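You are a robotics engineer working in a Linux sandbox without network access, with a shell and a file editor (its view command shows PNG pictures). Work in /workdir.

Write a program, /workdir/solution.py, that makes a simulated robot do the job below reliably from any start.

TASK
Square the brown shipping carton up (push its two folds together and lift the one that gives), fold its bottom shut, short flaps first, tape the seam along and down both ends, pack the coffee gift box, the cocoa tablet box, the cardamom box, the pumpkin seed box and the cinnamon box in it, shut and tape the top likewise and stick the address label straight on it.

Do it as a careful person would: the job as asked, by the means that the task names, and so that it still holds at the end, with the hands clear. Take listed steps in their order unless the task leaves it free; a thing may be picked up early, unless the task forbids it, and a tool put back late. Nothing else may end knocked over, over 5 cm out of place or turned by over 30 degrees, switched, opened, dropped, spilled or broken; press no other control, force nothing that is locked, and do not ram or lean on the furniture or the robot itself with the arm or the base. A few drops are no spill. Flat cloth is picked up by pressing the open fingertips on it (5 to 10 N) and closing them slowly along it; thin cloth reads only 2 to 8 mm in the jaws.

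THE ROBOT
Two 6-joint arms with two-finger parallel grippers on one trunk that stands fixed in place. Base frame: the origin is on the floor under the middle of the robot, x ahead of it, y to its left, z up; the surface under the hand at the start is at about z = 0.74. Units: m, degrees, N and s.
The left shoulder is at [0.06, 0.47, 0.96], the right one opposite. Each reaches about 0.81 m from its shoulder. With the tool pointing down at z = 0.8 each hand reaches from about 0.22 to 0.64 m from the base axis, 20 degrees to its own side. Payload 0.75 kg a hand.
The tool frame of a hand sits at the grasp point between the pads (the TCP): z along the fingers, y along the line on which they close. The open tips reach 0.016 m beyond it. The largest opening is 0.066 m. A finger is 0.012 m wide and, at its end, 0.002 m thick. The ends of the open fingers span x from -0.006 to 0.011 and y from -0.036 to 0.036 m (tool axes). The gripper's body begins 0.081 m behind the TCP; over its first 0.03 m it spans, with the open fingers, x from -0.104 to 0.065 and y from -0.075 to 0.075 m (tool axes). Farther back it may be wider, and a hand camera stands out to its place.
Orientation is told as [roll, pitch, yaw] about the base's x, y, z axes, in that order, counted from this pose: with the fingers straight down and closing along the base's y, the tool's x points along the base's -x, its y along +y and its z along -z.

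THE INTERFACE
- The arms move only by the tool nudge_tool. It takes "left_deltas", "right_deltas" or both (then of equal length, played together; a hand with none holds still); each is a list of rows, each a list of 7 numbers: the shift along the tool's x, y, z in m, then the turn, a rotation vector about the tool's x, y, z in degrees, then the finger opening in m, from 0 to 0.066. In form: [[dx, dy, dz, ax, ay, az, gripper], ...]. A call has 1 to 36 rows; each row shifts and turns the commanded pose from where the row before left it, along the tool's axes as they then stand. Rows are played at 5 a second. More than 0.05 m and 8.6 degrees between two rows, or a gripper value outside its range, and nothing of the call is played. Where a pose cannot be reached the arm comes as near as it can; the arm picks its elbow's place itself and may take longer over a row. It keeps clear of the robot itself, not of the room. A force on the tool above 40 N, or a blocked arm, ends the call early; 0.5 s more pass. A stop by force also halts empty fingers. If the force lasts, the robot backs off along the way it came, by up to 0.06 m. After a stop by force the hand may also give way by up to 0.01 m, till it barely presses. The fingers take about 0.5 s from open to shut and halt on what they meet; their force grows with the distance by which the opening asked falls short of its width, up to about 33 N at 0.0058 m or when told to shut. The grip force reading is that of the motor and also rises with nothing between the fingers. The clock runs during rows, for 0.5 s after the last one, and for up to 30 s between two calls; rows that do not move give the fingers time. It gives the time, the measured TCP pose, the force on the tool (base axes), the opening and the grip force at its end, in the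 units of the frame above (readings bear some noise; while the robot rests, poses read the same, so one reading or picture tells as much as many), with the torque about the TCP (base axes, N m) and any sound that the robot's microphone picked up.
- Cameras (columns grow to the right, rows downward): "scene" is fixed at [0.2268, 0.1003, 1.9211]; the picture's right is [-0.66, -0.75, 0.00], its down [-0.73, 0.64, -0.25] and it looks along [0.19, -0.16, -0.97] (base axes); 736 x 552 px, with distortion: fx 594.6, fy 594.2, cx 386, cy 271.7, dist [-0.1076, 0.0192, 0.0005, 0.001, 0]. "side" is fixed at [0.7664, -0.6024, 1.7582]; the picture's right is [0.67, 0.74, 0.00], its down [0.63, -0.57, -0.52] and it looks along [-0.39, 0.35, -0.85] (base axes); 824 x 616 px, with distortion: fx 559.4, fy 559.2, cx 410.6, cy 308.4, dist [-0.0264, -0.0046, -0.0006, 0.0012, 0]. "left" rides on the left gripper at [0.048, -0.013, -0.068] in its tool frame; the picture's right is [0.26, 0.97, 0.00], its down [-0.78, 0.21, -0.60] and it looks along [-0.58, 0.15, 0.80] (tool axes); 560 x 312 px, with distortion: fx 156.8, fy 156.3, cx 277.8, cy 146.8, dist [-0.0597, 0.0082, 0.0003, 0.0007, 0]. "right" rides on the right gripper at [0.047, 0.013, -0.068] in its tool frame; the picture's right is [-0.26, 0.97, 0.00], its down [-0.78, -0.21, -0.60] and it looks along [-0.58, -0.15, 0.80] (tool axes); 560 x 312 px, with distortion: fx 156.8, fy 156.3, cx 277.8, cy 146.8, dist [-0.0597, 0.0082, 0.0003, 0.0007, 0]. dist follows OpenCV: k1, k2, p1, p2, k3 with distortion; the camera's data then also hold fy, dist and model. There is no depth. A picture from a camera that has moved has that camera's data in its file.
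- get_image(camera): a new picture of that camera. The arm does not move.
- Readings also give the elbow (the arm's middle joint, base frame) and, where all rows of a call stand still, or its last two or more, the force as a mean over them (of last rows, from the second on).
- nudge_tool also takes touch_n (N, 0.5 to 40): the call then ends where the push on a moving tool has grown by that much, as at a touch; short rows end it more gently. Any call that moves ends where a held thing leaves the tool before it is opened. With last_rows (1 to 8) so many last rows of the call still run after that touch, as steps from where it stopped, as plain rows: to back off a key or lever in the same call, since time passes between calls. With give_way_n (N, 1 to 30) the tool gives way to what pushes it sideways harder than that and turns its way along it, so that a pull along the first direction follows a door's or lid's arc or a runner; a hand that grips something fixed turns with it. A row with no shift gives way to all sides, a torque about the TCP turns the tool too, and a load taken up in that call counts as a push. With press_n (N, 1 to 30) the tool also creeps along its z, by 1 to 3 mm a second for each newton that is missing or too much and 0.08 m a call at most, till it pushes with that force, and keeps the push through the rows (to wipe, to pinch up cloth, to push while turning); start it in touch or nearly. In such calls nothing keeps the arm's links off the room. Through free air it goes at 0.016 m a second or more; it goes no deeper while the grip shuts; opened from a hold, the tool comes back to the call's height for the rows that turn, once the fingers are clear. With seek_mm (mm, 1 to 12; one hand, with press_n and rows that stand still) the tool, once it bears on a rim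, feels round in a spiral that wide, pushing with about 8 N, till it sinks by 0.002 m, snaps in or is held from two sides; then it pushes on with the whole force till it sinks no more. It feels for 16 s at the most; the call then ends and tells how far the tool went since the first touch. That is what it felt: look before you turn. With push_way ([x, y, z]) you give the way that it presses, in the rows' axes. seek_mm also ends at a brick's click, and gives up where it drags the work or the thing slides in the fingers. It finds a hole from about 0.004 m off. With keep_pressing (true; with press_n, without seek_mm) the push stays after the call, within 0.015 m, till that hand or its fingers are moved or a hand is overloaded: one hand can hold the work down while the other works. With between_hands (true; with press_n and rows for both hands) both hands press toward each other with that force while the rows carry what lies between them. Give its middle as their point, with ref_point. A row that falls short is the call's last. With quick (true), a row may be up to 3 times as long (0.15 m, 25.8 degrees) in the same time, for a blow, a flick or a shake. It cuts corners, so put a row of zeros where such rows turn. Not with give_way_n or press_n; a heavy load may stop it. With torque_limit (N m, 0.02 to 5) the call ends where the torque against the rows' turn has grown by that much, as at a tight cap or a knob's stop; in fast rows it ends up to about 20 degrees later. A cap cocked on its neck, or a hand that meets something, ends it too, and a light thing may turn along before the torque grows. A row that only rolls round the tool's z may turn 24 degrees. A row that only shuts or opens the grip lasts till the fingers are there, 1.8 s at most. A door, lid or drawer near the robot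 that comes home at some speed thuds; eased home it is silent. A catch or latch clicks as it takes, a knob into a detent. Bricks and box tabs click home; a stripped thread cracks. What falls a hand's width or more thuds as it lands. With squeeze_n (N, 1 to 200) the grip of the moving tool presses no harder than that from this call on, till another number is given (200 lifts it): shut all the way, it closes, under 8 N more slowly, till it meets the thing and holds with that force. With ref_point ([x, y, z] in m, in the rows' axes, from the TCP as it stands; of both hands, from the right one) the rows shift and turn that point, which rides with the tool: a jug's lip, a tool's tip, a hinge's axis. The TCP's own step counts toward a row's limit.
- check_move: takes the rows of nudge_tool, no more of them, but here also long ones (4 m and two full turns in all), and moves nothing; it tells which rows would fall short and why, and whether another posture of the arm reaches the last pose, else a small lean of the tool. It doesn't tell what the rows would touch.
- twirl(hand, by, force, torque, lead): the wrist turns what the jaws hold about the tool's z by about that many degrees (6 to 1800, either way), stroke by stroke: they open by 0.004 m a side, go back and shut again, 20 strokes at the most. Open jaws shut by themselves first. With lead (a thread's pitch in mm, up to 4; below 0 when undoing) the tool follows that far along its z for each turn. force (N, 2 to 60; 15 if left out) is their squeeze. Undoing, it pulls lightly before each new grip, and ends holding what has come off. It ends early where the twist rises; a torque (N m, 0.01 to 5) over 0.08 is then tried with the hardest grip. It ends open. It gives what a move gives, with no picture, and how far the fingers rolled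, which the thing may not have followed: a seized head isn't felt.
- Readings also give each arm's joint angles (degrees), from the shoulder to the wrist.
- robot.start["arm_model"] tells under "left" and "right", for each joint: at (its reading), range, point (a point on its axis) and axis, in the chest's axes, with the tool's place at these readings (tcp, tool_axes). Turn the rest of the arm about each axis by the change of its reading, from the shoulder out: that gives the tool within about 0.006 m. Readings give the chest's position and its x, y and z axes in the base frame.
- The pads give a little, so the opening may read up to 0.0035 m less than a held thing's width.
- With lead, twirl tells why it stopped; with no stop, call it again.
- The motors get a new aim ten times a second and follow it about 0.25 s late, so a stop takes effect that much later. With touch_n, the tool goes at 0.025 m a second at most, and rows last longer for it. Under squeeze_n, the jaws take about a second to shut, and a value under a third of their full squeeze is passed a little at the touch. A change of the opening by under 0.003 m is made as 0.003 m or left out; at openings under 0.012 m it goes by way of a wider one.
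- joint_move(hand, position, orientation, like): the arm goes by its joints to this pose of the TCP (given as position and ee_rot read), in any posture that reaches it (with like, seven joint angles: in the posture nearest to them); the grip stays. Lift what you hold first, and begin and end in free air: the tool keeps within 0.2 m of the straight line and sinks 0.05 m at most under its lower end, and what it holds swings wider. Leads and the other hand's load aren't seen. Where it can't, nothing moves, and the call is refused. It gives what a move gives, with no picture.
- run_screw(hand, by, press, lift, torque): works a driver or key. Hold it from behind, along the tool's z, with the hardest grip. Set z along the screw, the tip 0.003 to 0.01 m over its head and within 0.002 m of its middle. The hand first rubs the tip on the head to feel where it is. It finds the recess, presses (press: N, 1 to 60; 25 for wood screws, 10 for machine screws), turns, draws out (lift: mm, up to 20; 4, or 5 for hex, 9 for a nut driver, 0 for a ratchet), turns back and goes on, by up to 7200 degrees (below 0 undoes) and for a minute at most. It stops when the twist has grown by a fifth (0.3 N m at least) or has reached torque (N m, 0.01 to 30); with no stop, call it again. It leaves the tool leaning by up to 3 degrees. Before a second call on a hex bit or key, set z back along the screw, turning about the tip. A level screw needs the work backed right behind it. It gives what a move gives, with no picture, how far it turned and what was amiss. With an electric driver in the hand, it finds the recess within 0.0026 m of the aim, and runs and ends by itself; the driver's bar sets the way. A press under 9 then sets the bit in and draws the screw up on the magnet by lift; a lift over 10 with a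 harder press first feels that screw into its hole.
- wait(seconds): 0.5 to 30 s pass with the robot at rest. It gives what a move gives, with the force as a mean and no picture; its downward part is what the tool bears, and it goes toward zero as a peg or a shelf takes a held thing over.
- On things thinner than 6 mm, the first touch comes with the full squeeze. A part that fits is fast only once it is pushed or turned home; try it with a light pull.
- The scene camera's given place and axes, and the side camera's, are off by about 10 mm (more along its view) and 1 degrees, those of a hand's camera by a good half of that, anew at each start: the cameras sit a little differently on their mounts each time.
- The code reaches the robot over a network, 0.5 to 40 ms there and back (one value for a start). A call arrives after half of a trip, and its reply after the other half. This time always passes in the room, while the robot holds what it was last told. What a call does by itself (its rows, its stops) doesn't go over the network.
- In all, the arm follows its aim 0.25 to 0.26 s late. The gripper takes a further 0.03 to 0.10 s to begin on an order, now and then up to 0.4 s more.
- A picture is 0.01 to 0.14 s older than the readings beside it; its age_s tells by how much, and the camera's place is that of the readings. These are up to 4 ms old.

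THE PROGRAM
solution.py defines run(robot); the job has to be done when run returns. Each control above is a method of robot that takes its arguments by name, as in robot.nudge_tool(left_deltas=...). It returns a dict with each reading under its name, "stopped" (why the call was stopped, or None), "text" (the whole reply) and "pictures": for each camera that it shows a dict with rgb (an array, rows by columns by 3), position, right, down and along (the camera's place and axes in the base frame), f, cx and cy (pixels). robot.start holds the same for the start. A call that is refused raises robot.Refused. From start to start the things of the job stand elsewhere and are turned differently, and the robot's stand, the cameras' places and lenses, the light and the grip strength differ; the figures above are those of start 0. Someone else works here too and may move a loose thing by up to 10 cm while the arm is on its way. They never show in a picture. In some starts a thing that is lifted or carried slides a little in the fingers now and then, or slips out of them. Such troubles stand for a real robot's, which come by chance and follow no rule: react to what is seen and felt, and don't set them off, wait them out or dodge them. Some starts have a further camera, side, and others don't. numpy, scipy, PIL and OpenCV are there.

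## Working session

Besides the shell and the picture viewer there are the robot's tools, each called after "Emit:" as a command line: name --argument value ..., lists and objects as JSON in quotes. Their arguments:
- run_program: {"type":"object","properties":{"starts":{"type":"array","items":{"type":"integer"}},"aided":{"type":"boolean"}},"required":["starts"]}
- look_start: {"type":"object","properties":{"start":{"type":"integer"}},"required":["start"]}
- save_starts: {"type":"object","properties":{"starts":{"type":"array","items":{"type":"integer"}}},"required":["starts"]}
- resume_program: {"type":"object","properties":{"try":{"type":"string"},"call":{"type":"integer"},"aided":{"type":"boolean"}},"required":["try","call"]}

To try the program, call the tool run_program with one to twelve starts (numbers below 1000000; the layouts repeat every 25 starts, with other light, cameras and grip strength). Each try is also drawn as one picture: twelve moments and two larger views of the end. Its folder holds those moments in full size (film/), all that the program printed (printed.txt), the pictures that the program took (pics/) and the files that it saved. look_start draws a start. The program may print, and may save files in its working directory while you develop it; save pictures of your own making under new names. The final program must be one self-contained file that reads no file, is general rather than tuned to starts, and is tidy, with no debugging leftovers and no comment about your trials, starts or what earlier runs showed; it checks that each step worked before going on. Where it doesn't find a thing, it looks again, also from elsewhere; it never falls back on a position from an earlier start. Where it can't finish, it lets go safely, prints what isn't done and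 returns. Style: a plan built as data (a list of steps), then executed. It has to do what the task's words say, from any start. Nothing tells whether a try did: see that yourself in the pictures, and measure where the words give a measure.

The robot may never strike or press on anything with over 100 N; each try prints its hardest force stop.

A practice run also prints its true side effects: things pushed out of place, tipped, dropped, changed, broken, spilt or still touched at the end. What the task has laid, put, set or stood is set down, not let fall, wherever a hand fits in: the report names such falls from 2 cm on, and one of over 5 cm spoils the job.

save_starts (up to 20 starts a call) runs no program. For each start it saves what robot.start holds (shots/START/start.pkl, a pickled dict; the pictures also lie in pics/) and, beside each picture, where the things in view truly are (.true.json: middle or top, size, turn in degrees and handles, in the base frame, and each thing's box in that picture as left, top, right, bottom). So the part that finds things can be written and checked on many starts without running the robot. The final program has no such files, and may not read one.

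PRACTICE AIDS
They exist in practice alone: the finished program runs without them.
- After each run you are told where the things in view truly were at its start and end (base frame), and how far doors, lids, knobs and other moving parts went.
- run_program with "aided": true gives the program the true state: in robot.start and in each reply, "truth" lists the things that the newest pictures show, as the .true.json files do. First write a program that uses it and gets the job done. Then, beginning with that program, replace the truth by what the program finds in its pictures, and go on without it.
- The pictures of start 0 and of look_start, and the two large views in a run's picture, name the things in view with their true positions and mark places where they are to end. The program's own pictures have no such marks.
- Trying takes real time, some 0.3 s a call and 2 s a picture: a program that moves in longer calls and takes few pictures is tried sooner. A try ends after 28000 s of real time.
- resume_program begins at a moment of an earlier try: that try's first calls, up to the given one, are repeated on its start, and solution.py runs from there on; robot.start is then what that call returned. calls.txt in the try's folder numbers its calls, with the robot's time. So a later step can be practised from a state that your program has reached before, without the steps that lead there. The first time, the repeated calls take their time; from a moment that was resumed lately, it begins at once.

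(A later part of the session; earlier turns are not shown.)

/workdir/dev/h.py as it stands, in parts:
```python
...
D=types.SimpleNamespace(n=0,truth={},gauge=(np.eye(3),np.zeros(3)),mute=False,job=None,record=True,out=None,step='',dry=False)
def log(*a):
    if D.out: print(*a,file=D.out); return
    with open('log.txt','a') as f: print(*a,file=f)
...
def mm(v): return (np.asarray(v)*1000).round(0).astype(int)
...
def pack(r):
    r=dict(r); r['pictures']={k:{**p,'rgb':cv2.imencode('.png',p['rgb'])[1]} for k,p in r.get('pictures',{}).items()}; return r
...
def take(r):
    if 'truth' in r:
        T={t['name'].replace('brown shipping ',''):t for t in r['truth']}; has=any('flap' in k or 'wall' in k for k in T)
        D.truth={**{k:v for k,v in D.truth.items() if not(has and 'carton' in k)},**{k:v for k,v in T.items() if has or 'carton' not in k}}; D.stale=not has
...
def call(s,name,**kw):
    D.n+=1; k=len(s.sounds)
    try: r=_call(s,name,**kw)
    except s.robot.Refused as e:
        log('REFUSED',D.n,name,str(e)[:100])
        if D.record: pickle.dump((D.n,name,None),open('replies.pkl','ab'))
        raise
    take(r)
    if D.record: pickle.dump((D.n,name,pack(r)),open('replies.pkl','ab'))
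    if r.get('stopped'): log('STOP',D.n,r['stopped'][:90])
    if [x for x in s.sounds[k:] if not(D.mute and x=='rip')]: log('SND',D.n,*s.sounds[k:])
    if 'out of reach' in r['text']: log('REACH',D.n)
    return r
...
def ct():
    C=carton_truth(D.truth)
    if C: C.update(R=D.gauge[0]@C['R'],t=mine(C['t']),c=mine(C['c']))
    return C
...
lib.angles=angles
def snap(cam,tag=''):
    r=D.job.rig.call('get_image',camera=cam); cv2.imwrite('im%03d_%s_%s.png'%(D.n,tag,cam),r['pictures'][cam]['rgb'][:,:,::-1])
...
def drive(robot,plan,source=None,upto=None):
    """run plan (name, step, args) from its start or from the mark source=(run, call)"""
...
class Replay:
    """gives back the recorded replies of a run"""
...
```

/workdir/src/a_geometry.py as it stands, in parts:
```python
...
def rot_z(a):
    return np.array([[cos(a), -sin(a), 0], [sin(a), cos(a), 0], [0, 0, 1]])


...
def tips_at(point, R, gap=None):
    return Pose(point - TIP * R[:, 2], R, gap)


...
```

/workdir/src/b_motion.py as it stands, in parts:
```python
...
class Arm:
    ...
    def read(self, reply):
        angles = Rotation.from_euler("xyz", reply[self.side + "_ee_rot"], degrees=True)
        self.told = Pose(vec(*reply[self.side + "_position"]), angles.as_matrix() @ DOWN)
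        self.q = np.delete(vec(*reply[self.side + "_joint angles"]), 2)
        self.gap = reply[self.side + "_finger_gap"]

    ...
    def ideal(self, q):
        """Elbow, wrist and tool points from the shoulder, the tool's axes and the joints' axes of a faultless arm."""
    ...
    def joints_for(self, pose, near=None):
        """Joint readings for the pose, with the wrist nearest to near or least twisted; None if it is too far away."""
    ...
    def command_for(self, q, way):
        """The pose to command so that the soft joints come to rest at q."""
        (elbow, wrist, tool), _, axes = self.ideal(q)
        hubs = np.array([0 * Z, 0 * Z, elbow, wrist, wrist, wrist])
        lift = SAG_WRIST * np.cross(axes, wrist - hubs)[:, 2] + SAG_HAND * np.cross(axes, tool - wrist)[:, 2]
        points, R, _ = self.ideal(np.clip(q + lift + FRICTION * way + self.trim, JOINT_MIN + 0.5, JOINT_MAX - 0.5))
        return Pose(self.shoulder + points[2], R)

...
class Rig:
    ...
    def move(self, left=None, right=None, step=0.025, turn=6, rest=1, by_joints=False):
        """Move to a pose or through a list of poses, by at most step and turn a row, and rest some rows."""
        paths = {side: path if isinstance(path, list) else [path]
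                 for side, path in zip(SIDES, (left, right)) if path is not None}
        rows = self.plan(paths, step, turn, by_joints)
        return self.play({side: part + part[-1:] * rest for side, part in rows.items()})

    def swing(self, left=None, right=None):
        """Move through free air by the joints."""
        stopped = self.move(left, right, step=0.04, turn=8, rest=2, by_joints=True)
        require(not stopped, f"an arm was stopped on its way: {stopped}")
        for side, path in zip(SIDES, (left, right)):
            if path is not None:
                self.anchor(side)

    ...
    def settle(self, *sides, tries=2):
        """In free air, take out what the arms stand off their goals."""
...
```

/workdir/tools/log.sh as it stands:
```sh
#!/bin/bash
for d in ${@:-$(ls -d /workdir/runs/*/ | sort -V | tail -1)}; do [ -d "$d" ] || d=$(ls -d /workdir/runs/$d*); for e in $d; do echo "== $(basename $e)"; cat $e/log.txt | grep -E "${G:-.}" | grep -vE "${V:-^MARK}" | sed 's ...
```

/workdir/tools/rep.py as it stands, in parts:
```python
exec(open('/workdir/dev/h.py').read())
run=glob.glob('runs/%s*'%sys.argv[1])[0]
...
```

```bash
cd /workdir; python - <<'E'
p='dev/h.py'; s=open(p).read()
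s=s.replace("    take(r)\n    if D.record: pickle.dump((D.n,name,pack(r))","    take(r)\n    if 'left_position' in r: D.F=[vec(*r[k+'_contact_force']).round().astype(int) for k in SIDES]\n    if D.record: pickle.dump((D.n,name,pack(r))")
s=s.replace("def snap(cam","def forces(tag=''): log(tag,D.n,*[x for a,F in zip(D.job.rig.arms.values(),D.F) for x in('|',mm(a.tips),'lag',mm(a.lag),'F',F)])\nlib.forces=forces\ndef snap(cam")
open(p,'w').write(s)
E
cat > solution.py <<'E'
exec(open('/workdir/dev/h.py').read())
def t(job):
    rig = job.rig
    origin, axes = job.carton.centre, rot_z(job.carton.yaw)
    def hand(way, y, z, lean, x):
        return tips_at(origin + axes @ vec(x - 0.015, way * y, TABLE + z), axes @ aim(vec(0, -way * sin(lean), -cos(lean)), x=way * Y), 0.04)
    def at_folds(out, left_z, right_z, lean=15):
        return hand(1, LENGTH / 2 + out, left_z, lean, 0), hand(-1, LENGTH / 2 + WIDTH + out, right_z, 15, 0)
    rig.swing(*at_folds(-0.01, 0.12, 0.12, 5)); rig.move(*at_folds(-0.005, 0.03, 0.035, 5)); rig.settle()
    for a in ((0.017, 0.015, 0.018, 10),(.017,.004,.004,10),(.017,0,0,10),(.017,-.003,-.003,10),(.012,0,0,10),(.007,0,0,10),(.003,0,0,10),(-.001,0,0,10),(-.005,0,0,10),(-.005,0,.015,10),(-.006,0,.03,10),(-.008,0,.05,10)):
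        rig.move(*at_folds(*a),step=.004,rest=2); forces(str(a[:3])+' th%.0f'%ct()['th'])
def run(robot):
    drive(robot,[('open',t)],('065_start4',31))
E
```

```text
(no output)
```

Emit:
resume_program --try "065_start4" --call 31 --aided true

```text
start 4: the program ran to its end; ended at 103 s after 15 calls; force stops 0; side effects: enc carton is still touched; enc carton right is still touched; enc carton left is still touched; picture: runs/066_start4/film.png
truly, at the start (base frame, m): coffee gift box middle [0.336, 0.305, 0.76], turned -80.0 degrees; brown shipping carton inside top [0.326, 0.098, 0.828], turned -66.0 degrees; cocoa tablet box middle [0.325, 0.413, 0.758], turned -176.0 degrees; cardamom box middle [0.34, 0.523, 0.755], turned 69.0 degrees; pumpkin seed box middle [0.53, -0.422, 0.756], turned -112.0 degrees; cinnamon box middle [0.395, -0.424, 0.754], turned -87.0 degrees; address label middle [0.6, 0.354, 0.815], turned -110.0 degrees; brown shipping carton left top flap middle [0.435, 0.185, 0.749], turned to 0.0 degrees (shut 90.0, open 0.0); brown shipping carton left wall middle [0.353, 0.148, 0.749], turned to 2.0 degrees (shut 90.0, open 0.0); brown shipping carton front top flap middle [0.453, 0.154, 0.742], turned to 0.0 degrees (shut 90.0, open 0.0); brown shipping carton left bottom flap middle [0.271, 0.112, 0.749], turned to 0.0 degrees (shut 90.0, open 0.0); brown shipping carton back bottom flap middle [0.35, -0.077, 0.752], turned to 0.0 degrees (shut 90.0, open 0.0); brown shipping carton right bottom flap middle [0.367, -0.108, 0.745], turned to -0.0 degrees (shut 90.0, open 0.0); brown shipping carton front bottom flap middle [0.281, 0.078, 0.742], turned to 0.0 degrees (shut 90.0, open 0.0); brown shipping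 carton back wall middle [0.436, -0.039, 0.752], turned to 178.0 degrees (shut 90.0, open 0.0); label feeder middle [0.624, 0.345, 0.777], turned -110.0 degrees
truly, at the end (base frame, m): coffee gift box middle [0.336, 0.305, 0.76], turned -80.0 degrees; brown shipping carton inside top [0.324, 0.102, 0.839], turned -67.0 degrees; cocoa tablet box middle [0.325, 0.413, 0.758], turned -176.0 degrees; cardamom box middle [0.34, 0.523, 0.755], turned 69.0 degrees; pumpkin seed box middle [0.53, -0.422, 0.756], turned -112.0 degrees; cinnamon box middle [0.395, -0.424, 0.754], turned -87.0 degrees; address label middle [0.6, 0.354, 0.815], turned -110.0 degrees; brown shipping carton left wall middle [0.354, 0.145, 0.756], turned to 2.0 degrees (shut 90.0, open 0.0); brown shipping carton right wall middle [0.449, -0.075, 0.775], turned to 2.0 degrees (shut 90.0, open 0.0); red tape gun middle [0.453, -0.265, 0.769], turned -11.0 degrees; brown shipping carton left bottom flap middle [0.271, 0.109, 0.756], turned to 0.0 degrees (shut 90.0, open 0.0); brown shipping carton right bottom flap middle [0.366, -0.111, 0.775], turned to -0.0 degrees (shut 90.0, open 0.0); brown shipping carton back wall middle [0.435, -0.042, 0.778], turned to 178.0 degrees (shut 90.0, open 0.0); brown shipping carton left top flap middle [0.436, 0.18, 0.757], turned to 0.0 degrees (shut 90.0, open 0.0); brown shipping carton right top flap middle [0.531, -0.039, 0.775], turned to -0.0 degrees (shut 90.0, open 0.0); brown shipping carton front bottom flap middle [0.282, 0.075, 0.753], turned to 0.1 degrees (shut 90.0, open 0.0)
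truly, parts that move: brown shipping carton left top flap turns from 90 (shut) to 0 (open) degrees: 0 at the start, 0 to 0 on the way, 0 at the end; brown shipping carton left wall turns from 90 (shut) to 0 (open) degrees: 2 at the start, 2 to 2 on the way, 2 at the end; brown shipping carton front top flap turns from 90 (shut) to 0 (open) degrees: 0 at the start, 0 to 0 on the way, 0 at the end; brown shipping carton left bottom flap turns from 90 (shut) to 0 (open) degrees: 0 at the start, 0 to 0 on the way, 0 at the end; brown shipping carton back bottom flap turns from 90 (shut) to 0 (open) degrees: 0 at the start, 0 to 0 on the way, 0 at the end; brown shipping carton right bottom flap turns from 90 (shut) to 0 (open) degrees: -0 at the start, -0 to -0 on the way, -0 at the end; brown shipping carton front bottom flap turns from 90 (shut) to 0 (open) degrees: 0 at the start, 0 to 0.1 on the way, 0.1 at the end; brown shipping carton back wall turns from 90 (shut) to 0 (open) degrees: 178 at the start, 178 to 178 on the way, 178 at the end
```

```bash
cd /workdir; tools/log.sh
```

```text
== 066_start4
(0.017, 0.015, 0.018) th2 35 | [298 238 754] lag [-1 1 -1] F [6 -6 -5] | [481 -169 758] lag [0 0 0] F [1 0 4]
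(0.017, 0.004, 0.004) th2 36 | [299 238 743] lag [-1 1 -1] F [0 0 5] | [480 -169 743] lag [-1 -1 -1] F [-1 -1 4]
(0.017, 0, 0) th2 37 | [298 238 738] lag [-2 2 -2] F [0 0 4] | [481 -168 743] lag [-1 1 3] F [-7 -2 10]
(0.017, -0.003, -0.003) th2 38 | [298 238 738] lag [-1 2 1] F [-4 3 14] | [481 -167 742] lag [0 2 5] F [-8 -4 9]
(0.012, 0, 0) th2 39 | [302 232 741] lag [0 0 1] F [-4 4 0] | [479 -163 742] lag [0 1 2] F [-2 -3 -2]
(0.007, 0, 0) th2 40 | [302 227 739] lag [-2 0 -1] F [-5 4 3] | [477 -157 743] lag [0 2 3] F [-10 -7 0]
(0.003, 0, 0) th2 41 | [305 224 740] lag [0 0 0] F [-6 5 2] | [477 -154 744] lag [1 1 4] F [-10 -6 4]
(-0.001, 0, 0) th2 42 | [306 223 739] lag [-1 3 -1] F [-7 10 6] | [476 -155 741] lag [2 -3 1] F [-10 -9 4]
(-0.005, 0, 0) th2 43 | [306 222 739] lag [-2 6 -1] F [-10 18 14] | [477 -156 741] lag [5 -7 1] F [-10 -12 4]
(-0.005, 0, 0.015) th2 44 | [307 221 739] lag [-2 5 -1] F [-8 14 11] | [474 -158 744] lag [2 -9 -11] F [7 -4 -6]
(-0.006, 0, 0.03) th2 45 | [307 221 739] lag [-2 5 -1] F [-8 13 9] | [474 -158 759] lag [2 -10 -11] F [2 -6 -7]
(-0.008, 0, 0.05) th2 46 | [307 220 739] lag [-3 6 -1] F [-10 14 10] | [474 -157 778] lag [3 -11 -12] F [1 -7 -7]
done 0s 46 th=2 o [370 114 753] yaw=23.8 tilt=5 lag [-3 6 -1] [3 -11 -12]
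```

```bash
cd /workdir; cat > tmp/k.py <<'E'
exec(open('/workdir/dev/h.py').read())
data=[]
_c=Rig.call
def c2(s,name,**kw):
    r=_c(s,name,**kw)
    if name=='nudge_tool' and not r['stopped']:
        for k,a in s.arms.items():
            b=Arm(k); qc=b.joints_for(a.sent,a.q); (e,w,t),R,ax=b.ideal(a.q); hubs=np.array([0*Z,0*Z,e,w,w,w])
            F=vec(*r[k+'_contact_force']); T=vec(*r[k+'_ft_torque']); tau=np.cross(ax,t-hubs)@F+ax@T
            sag=b.joints_for(b.command_for(a.q,0*a.way),a.q)-a.q
            if not a.adrift: data.append(np.r_[tau,a.q+sag-qc])
    return r
Rig.call=c2
R=Replay('065_start4',47); D.out=open(os.devnull,'w'); drive(R,PLAN,('065_start4',47)); n=len(data)
d=np.array(data)
for j in range(6):
    t,x=d[:,j],d[:,6+j]; k=(t@t)/(t@x); print(j,'k Nm/deg %.3f'%k,'%.3f'%((t@x)/(x@x)),'corr %.2f'%np.corrcoef(t,x)[0,1],'range',x.min().round(1),x.max().round(1))
E
python tmp/k.py; grep -n "stiff\|K *=" tools/fitk*.py | head
```

```text
0 k Nm/deg 4.190 2.060 corr 0.70 range -0.7 1.3
1 k Nm/deg 3.915 1.567 corr 0.62 range -2.8 1.8
2 k Nm/deg 7.075 4.660 corr 0.81 range -1.1 1.0
3 k Nm/deg 2.118 0.732 corr 0.61 range -0.8 1.0
4 k Nm/deg 65.777 0.527 corr 0.10 range -0.6 0.7
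5 k Nm/deg 0.270 0.144 corr 0.75 range -2.1 2.0
```

```bash
cd /workdir && wc -l src/*.py dev/*.py tools/* && cat src/a_geometry.py src/b_motion.py
```

```text
   154 src/a_geometry.py
   290 src/b_motion.py
   280 src/c_sight.py
   124 src/d_things.py
   113 src/e_job.py
   109 src/f_square.py
   103 src/g_fold.py
    11 src/z_plan.py
    51 dev/clash.py
   166 dev/core0.py
    85 dev/fold.py
    72 dev/geo.py
    61 dev/gunlab.py
    23 dev/gunx.py
   149 dev/h.py
    55 dev/lab.py
    20 dev/shots.py
    37 dev/sqx.py
    46 dev/truth.py
    10 tools/crop.py
    38 tools/dry.py
    74 tools/dry2.py
     5 tools/fit.py
    25 tools/fitk.py
    18 tools/fitk2.py
    18 tools/handview.py
     2 tools/last.sh
     2 tools/log.sh
    12 tools/mont.py
    12 tools/ortho.py
     4 tools/rep.py
  2169 total
"""Assembles a flat shipping carton, packs five boxes in it, tapes it shut and labels it.

Lengths are in metres and angles in degrees, in the robot's base frame.
"""
import re
from collections import namedtuple
from functools import partial

import cv2
import numpy as np
from scipy import ndimage
from scipy.optimize import least_squares
from scipy.spatial import cKDTree
from scipy.spatial.transform import Rotation

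# --------------------------------------------------------------------------- geometry

X, Y, Z = np.eye(3)
DOWN = np.diag([-1.0, 1.0, -1.0])  # tool axes with the fingers straight down
TABLE = 0.74
TIP = 0.016  # the fingertips reach this far beyond the tool's centre point
OPEN = 0.066

Pose = namedtuple("Pose", "p R gap", defaults=(None, None))  # None keeps that part as it is


class Trouble(Exception):
    """A step did not work."""


def require(condition, complaint):
    if not condition:
        raise Trouble(complaint)


def vec(*values):
    return np.array(values, float)


def norm(v):
    return float(np.linalg.norm(v))


def unit(v):
    return np.asarray(v, float) / norm(v)


def sin(angle):
    return np.sin(np.radians(angle))


def cos(angle):
    return np.cos(np.radians(angle))


def tan(angle):
    return np.tan(np.radians(angle))


def wrap(angle, period=360):
    return (angle + period / 2) % period - period / 2


def heading(yaw):
    return vec(cos(yaw), sin(yaw), 0)


def yaw_of(v):
    return float(np.degrees(np.arctan2(v[1], v[0])))


def flat(p):
    return vec(p[0], p[1], 0)


def rot_x(a):
    return np.array([[1, 0, 0], [0, cos(a), -sin(a)], [0, sin(a), cos(a)]])


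def rot_y(a):
    return np.array([[cos(a), 0, sin(a)], [0, 1, 0], [-sin(a), 0, cos(a)]])


def rot_z(a):
    return np.array([[cos(a), -sin(a), 0], [sin(a), cos(a), 0], [0, 0, 1]])


def rotvec(R):
    return Rotation.from_matrix(R).as_rotvec(degrees=True)


def rotation(v):
    return cv2.Rodrigues(np.radians(np.asarray(v, float)))[0]


def aim(z, x=None, y=None):
    """Tool axes with the fingers along z and the tool's x (or y) as near as can be to x (or y)."""
    z = unit(z)
    if y is None:
        y = np.cross(z, x)
    y = unit(y - z * (z @ y))
    return np.column_stack([np.cross(y, z), y, z])


def pointing(yaw, pitch, flip=1):
    """Tool axes pointing toward yaw and pitch below level, the fingers side by side."""
    return aim(heading(yaw) * cos(pitch) - Z * sin(pitch), y=flip * heading(yaw + 90))


def tips_at(point, R, gap=None):
    return Pose(point - TIP * R[:, 2], R, gap)


def backed(pose, distance, gap=None):
    """The pose drawn back along its fingers."""
    return Pose(pose.p - distance * pose.R[:, 2], pose.R, pose.gap if gap is None else gap)


def shifted(pose, offset, gap=None):
    return Pose(pose.p + offset, pose.R, pose.gap if gap is None else gap)


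def between(a, b, share):
    return Pose(a.p + (b.p - a.p) * share, a.R @ rotation(rotvec(a.R.T @ b.R) * share), b.gap)


def ramp(value, low, high):
    return np.clip((value - low) / (high - low), 0, 1)


def grid(*ranges):
    return np.stack(np.meshgrid(*ranges, indexing="ij"), -1).reshape(-1, len(ranges))


def block(centre, axes, half):
    """A cuboid as four rows: its centre and its three half edges."""
    return np.vstack([centre, (axes * half).T])


def span(low, high):
    return block(np.add(low, high) / 2, np.eye(3), np.abs(np.subtract(high, low)) / 2)


def placed(blocks, origin, axes):
    blocks = np.asarray(blocks) @ axes.T
    blocks[:, 0] += origin
    return blocks


class Guess:
    """Numbers that pictures are to pin down, and how far off they may be beforehand."""

    def __init__(self, value, spread):
        self.value, self.prior, self.spread = vec(*value), vec(*value), vec(*spread)


# --------------------------------------------------------------------------- arms

SIDES = ("left", "right")
JOINT_MIN = vec(-175, -104, 2, -175, -105, -175)
JOINT_MAX = vec(175, 70, 178, 175, 126, 175)
ELBOW = vec(0.06, 0, 0.3)  # from the shoulder, with the upper arm upright
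FOREARM = 0.3
HAND = 0.1997  # from the wrist to the tool's centre point
REACH = 0.565  # the wrist is kept this near to the shoulder
FRICTION = vec(0.15, 0.8, 0.36, 0.12, 0.17, 0.2)  # how far each joint trails its command
SAG_WRIST = vec(0, 2.7, 0.8, 0, 0, 0)  # how far it sags for each metre of lever to the wrist
SAG_HAND = vec(0, 0.7, 1.0, 1.8, 1.5, 0)  # and from there to the fingers
ROWS_PER_CALL = 36
Posture = namedtuple("Posture", "q gap", defaults=(OPEN,))
PARKED = Posture((-55, -40, 120, 0, 90, 0))  # out of the scene camera's view of the table


def hand_blocks(gap):
    """Fingers, then the body of a hand, in the tool's axes."""
    fingers = [span((-wide, way * gap / 2, start), (wide, way * (gap / 2 + thick), end)) for way in (1, -1)
               for wide, thick, start, end in ((0.011, 0.008, 0, TIP), (0.019, 0.018, -0.025, 0), (0.029, 0.028, -0.08, -0.025))]
    return np.array(fingers + [span((-0.025, -0.075, -0.107), (0.025, 0.075, -0.081)),
                               span((-0.113, -0.023, -0.145), (-0.04, 0.023, -0.098)),
                               span((0.03, -0.03, -0.1), (0.065, 0.03, -0.075)),
                               span((-0.045, -0.03, -0.235), (0.035, 0.03, -0.1))])


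def link_block(start, end, across, half):
    return block((start + end) / 2, aim(end - start, y=across), (half, half, norm(end - start) / 2 + half))


class Arm:
    """One arm: its kinematics, its readings and what it has been told."""

    def __init__(self, side):
        self.side = side
        self.sign = 1 if side == "right" else -1
        self.shoulder = vec(0.06, -0.47 * self.sign, 0.96)
        self.offsets = Guess([0] * 6, [1.5, 1, 1.5, 2.5, 2.5, 2.5])  # of the joints from their readings
        self.seat = Guess([0] * 6, [0.007, 0.007, 0.004, 0.25, 0.25, 0.01])  # shift and tilt of the shoulder
        self.mount = Guess([0] * 6, [0.004, 0.004, 0.006, 0.6, 0.6, 0.6])  # shift and turn of the hand camera
        self.told = self.q = self.gap = None  # as read
        self.goal_q = self.goal_gap = None  # where it is meant to be
        self.sent = None  # the commanded pose that brings it there
        self.way = np.zeros(6)  # in which sense each joint moved last
        self.trim = np.zeros(6)  # what a load adds to the joints' sag
        self.adrift = False  # whether the robot's command may differ from the one sent

    def read(self, reply):
        angles = Rotation.from_euler("xyz", reply[self.side + "_ee_rot"], degrees=True)
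        self.told = Pose(vec(*reply[self.side + "_position"]), angles.as_matrix() @ DOWN)
        self.q = np.delete(vec(*reply[self.side + "_joint angles"]), 2)
        self.gap = reply[self.side + "_finger_gap"]

    @property
    def pose(self):
        return self.corrected(self.told, self.q)

    @property
    def goal(self):
        return self.pose_at(self.goal_q, self.goal_gap)

    @property
    def tips(self):
        return self.pose.p + TIP * self.pose.R[:, 2]

    @property
    def lag(self):
        """How far the tool stands off its goal, which is how hard it presses."""
        return self.pose.p - self.goal.p

    def ideal(self, q):
        """Elbow, wrist and tool points from the shoulder, the tool's axes and the joints' axes of a faultless arm."""
        s = self.sign
        turret = rot_z(s * q[0])
        forearm = turret @ rot_y(q[1] + q[2])
        twisted = forearm @ rot_z(s * q[3])
        R = twisted @ rot_y(q[4]) @ rot_z(s * q[5])
        elbow = turret @ rot_y(q[1]) @ ELBOW
        wrist = elbow + FOREARM * forearm[:, 2]
        axes = np.array([s * Z, turret[:, 1], turret[:, 1], s * forearm[:, 2], twisted[:, 1], s * R[:, 2]])
        return np.array([elbow, wrist, wrist + HAND * R[:, 2]]), R, axes

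    def links(self, q):
        """Elbow, wrist and tool points and the tool's axes when the joints read q."""
        points, R, _ = self.ideal(q + self.offsets.value)
        tilt = rotation(self.seat.value[3:])
        return points @ tilt.T + self.shoulder + self.seat.value[:3], tilt @ R

    def pose_at(self, q, gap=None):
        points, R = self.links(q)
        return Pose(points[2], R, gap)

    def corrected(self, told, q):
        (points, R, _), real = self.ideal(q), self.pose_at(q)
        return Pose(real.p + told.p - self.shoulder - points[2], real.R @ R.T @ told.R)

    def blocks(self, q, gap):
        """The hand's blocks, then forearm and upper arm."""
        (elbow, wrist, tool), R = self.links(q)
        across = heading(self.sign * q[0] + 90)
        return np.vstack([placed(hand_blocks(gap), tool, R),
                          [link_block(elbow, wrist, across, 0.033), link_block(self.shoulder, elbow, across, 0.04)]])

    def reach(self, pose):
        return norm(pose.p - HAND * pose.R[:, 2] - self.shoulder - self.seat.value[:3])

    def eased(self, pose):
        """The pose, leaned about its fingertips as far toward the shoulder as it takes to reach it."""
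        if self.reach(pose) <= REACH:
            return pose
        fingers, length = pose.R[:, 2], HAND + TIP
        tips = pose.p + TIP * fingers
        ray = tips - self.shoulder - self.seat.value[:3]
        most = np.arccos(min((ray @ ray + length ** 2 - REACH ** 2) / (2 * norm(ray) * length), 1))
        lean = np.degrees(np.arccos(fingers @ unit(ray)) - most)
        return tips_at(tips, rotation(lean * unit(np.cross(fingers, ray))) @ pose.R, pose.gap)

    def joints_for(self, pose, near=None):
        """Joint readings for the pose, with the wrist nearest to near or least twisted; None if it is too far away."""
        s, tilt = self.sign, rotation(self.seat.value[3:])
        w = (pose.p - HAND * pose.R[:, 2] - self.shoulder - self.seat.value[:3]) @ tilt
        upper, slant = norm(ELBOW), np.degrees(np.arctan2(ELBOW[0], ELBOW[2]))
        c = (w @ w - upper ** 2 - FOREARM ** 2) / (2 * upper * FOREARM)
        if abs(c) > 1:
            return None
        bend = np.degrees(np.arccos(c))
        lean = np.degrees(np.arctan2(np.hypot(w[0], w[1]), w[2])
                          - np.arctan2(FOREARM * sin(bend), upper + FOREARM * c))
        M = (tilt @ rot_z(yaw_of(w)) @ rot_y(lean + bend)).T @ pose.R
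        twist, roll = yaw_of(M[:, 2]), yaw_of((-M[2, 0], M[2, 1]))
        pitch = np.degrees(np.arccos(np.clip(M[2, 2], -1, 1)))
        arm = (s * yaw_of(w), lean - slant, bend + slant)
        both = (vec(*arm, s * twist, pitch, s * roll), vec(*arm, s * twist + 180, -pitch, s * roll + 180))
        return min((wrap(q - self.offsets.value) for q in both),
                   key=lambda q: abs(q[3]) + 10 * max(-35 - q[4], 0) if near is None else np.abs(q - near)[3:].sum())

    def can_reach(self, pose, margin=4, reach=0.585):
        return self.reach(pose) < reach and within_limits(self.joints_for(pose), margin)

    def command_for(self, q, way):
        """The pose to command so that the soft joints come to rest at q."""
        (elbow, wrist, tool), _, axes = self.ideal(q)
        hubs = np.array([0 * Z, 0 * Z, elbow, wrist, wrist, wrist])
        lift = SAG_WRIST * np.cross(axes, wrist - hubs)[:, 2] + SAG_HAND * np.cross(axes, tool - wrist)[:, 2]
        points, R, _ = self.ideal(np.clip(q + lift + FRICTION * way + self.trim, JOINT_MIN + 0.5, JOINT_MAX - 0.5))
        return Pose(self.shoulder + points[2], R)

    def row_to(self, q, gap):
        """The next row of a nudge, which takes the arm on to the joint angles q."""
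        self.way = np.clip(self.way + (q - self.goal_q) / 0.15, -1, 1)
        self.goal_q, self.goal_gap = q, gap
        new, old = self.command_for(q, self.way), self.sent
        shift, turn = old.R.T @ (new.p - old.p), rotvec(old.R.T @ new.R)
        shift *= min(1, 0.049 / max(norm(shift), 1e-9))
        turn *= min(1, 8.5 / max(norm(turn), 1e-9))
        self.sent = Pose(old.p + old.R @ shift, old.R @ rotation(turn))
        return [*map(float, shift), *map(float, turn), float(np.clip(gap, 0, OPEN))]

    def rest_where_it_is(self, gap):
        """After a stop the robot's command is the pose at which it stands."""
        self.goal_q, self.goal_gap, self.sent, self.adrift = self.q, gap, self.told, True


def within_limits(q, margin=0):
    return q is not None and bool((q > JOINT_MIN + margin).all() and (q < JOINT_MAX - margin).all())


class Rig:
    """Moves both arms along paths of poses."""

    def __init__(self, robot):
        self.robot = robot
        self.arms = {side: Arm(side) for side in SIDES}
        self.left, self.right = self.arms.values()
        self.sounds = []
        for arm in self.arms.values():
            arm.read(robot.start)
            arm.rest_where_it_is(OPEN)

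    def call(self, name, **arguments):
        reply = getattr(self.robot, name)(**arguments)
        if "left_position" in reply:
            for arm in self.arms.values():
                arm.read(reply)
        for heard in re.findall(r"heard: (.*)", reply["text"]):
            self.sounds += re.findall(r"\w+", heard)
        return reply

    def anchor(self, side):
        """Tell an arm in free air its pose outright, as rows only ever add to the pose commanded before."""
        arm = self.arms[side]
        if arm.adrift:
            pose = arm.command_for(arm.goal_q, arm.way)
            angles = Rotation.from_matrix(pose.R @ DOWN).as_euler("xyz", degrees=True)
            try:
                self.call("joint_move", hand=side, position=pose.p.tolist(), orientation=angles.tolist(),
                          like=np.insert(arm.goal_q, 2, 0).tolist())
                arm.sent, arm.adrift = pose, False
            except self.robot.Refused:
                pass

    def plan(self, paths, step, turn, by_joints):
        """Joint angles and finger openings, row by row, for paths that both arms follow together."""
        rows = {side: [] for side in paths}
        here = {side: (self.arms[side].goal, self.arms[side].goal_q) for side in paths}
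        for index in range(max(map(len, paths.values()))):
            legs, count = {}, 1
            for side, path in paths.items():
                arm, (start, q0) = self.arms[side], here[side]
                end = path[min(index, len(path) - 1)]
                if isinstance(end, Posture):
                    end, q1 = arm.pose_at(vec(*end.q), end.gap), vec(*end.q)
                else:
                    end = arm.eased(Pose(*(old if new is None else new for old, new in zip(start, end))))
                    q1 = arm.joints_for(end)
                if by_joints and not within_limits(q1):
                    raise Trouble(f"the {side} arm cannot reach {end.p.round(2)}")
                samples = [arm.pose_at(q) for q in np.linspace(q0, q1, 13)] if by_joints else [start, end]
                pace = max(max(norm(b.p - a.p) / step, norm(rotvec(a.R.T @ b.R)) / turn)
                           for a, b in zip(samples, samples[1:]))
                count = max(count, int(np.ceil(max(pace * (len(samples) - 1), by_joints and np.abs(q1 - q0).max() / 12))))
                legs[side] = start, end, q0, q1
            for side, (start, end, q0, q1) in legs.items():
                q = q0
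                for share in np.arange(1, count + 1) / count:
                    q = q0 + (q1 - q0) * share if by_joints else self.arms[side].joints_for(between(start, end, share), q)
                    if not within_limits(q):
                        raise Trouble(f"the {side} arm cannot follow the way to {end.p.round(2)}")
                    rows[side].append((q, end.gap))
                here[side] = end, q
        return rows

    def play(self, rows):
        """Play planned rows; returns why the robot stopped, or None."""
        while len(next(iter(rows.values()))):
            deltas = {side + "_deltas": [self.arms[side].row_to(*row) for row in part[:ROWS_PER_CALL]]
                      for side, part in rows.items()}
            stopped, done = self.call("nudge_tool", **deltas)["stopped"], ROWS_PER_CALL
            if stopped:
                at = re.search(r"row (\d+)", stopped)
                done = min(int(at.group(1)) if at else done, len(next(iter(deltas.values()))))
                for side, part in rows.items():
                    self.arms[side].rest_where_it_is(part[max(done - 1, 0)][1])
                if "left the tool" not in stopped:
                    return stopped
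                rows = {side: part[:done] + part[max(done - 1, 0):] for side, part in rows.items()}
            rows = {side: part[done:] for side, part in rows.items()}
        return None

    def move(self, left=None, right=None, step=0.025, turn=6, rest=1, by_joints=False):
        """Move to a pose or through a list of poses, by at most step and turn a row, and rest some rows."""
        paths = {side: path if isinstance(path, list) else [path]
                 for side, path in zip(SIDES, (left, right)) if path is not None}
        rows = self.plan(paths, step, turn, by_joints)
        return self.play({side: part + part[-1:] * rest for side, part in rows.items()})

    def swing(self, left=None, right=None):
        """Move through free air by the joints."""
        stopped = self.move(left, right, step=0.04, turn=8, rest=2, by_joints=True)
        require(not stopped, f"an arm was stopped on its way: {stopped}")
        for side, path in zip(SIDES, (left, right)):
            if path is not None:
                self.anchor(side)

    def follow(self, pairs, **pace):
        """Move both hands through a list of pairs of poses."""
        return self.move(*map(list, zip(*pairs)), **pace)

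    def back_off(self, distance, gap=None):
        self.move(*(backed(arm.goal, distance, gap) for arm in self.arms.values()))

    def grip(self, rest=4, **gaps):
        self.move(**{side: Pose(None, None, gap) for side, gap in gaps.items()}, rest=rest)

    def settle(self, *sides, tries=2):
        """In free air, take out what the arms stand off their goals."""
        for _ in range(tries):
            rows = {}
            for side in sides or SIDES:
                arm = self.arms[side]
                error = arm.goal_q - arm.q
                if norm(arm.lag) > 0.0015 or np.abs(error[3:]).max() > 0.7:
                    arm.trim = np.clip(arm.trim + error, -4, 4)
                    arm.way = np.where(np.abs(error) > 0.12, np.sign(error), arm.way)
                    rows[side] = [(arm.goal_q, arm.goal_gap)] * 2
            if rows:
                self.play(rows)
```

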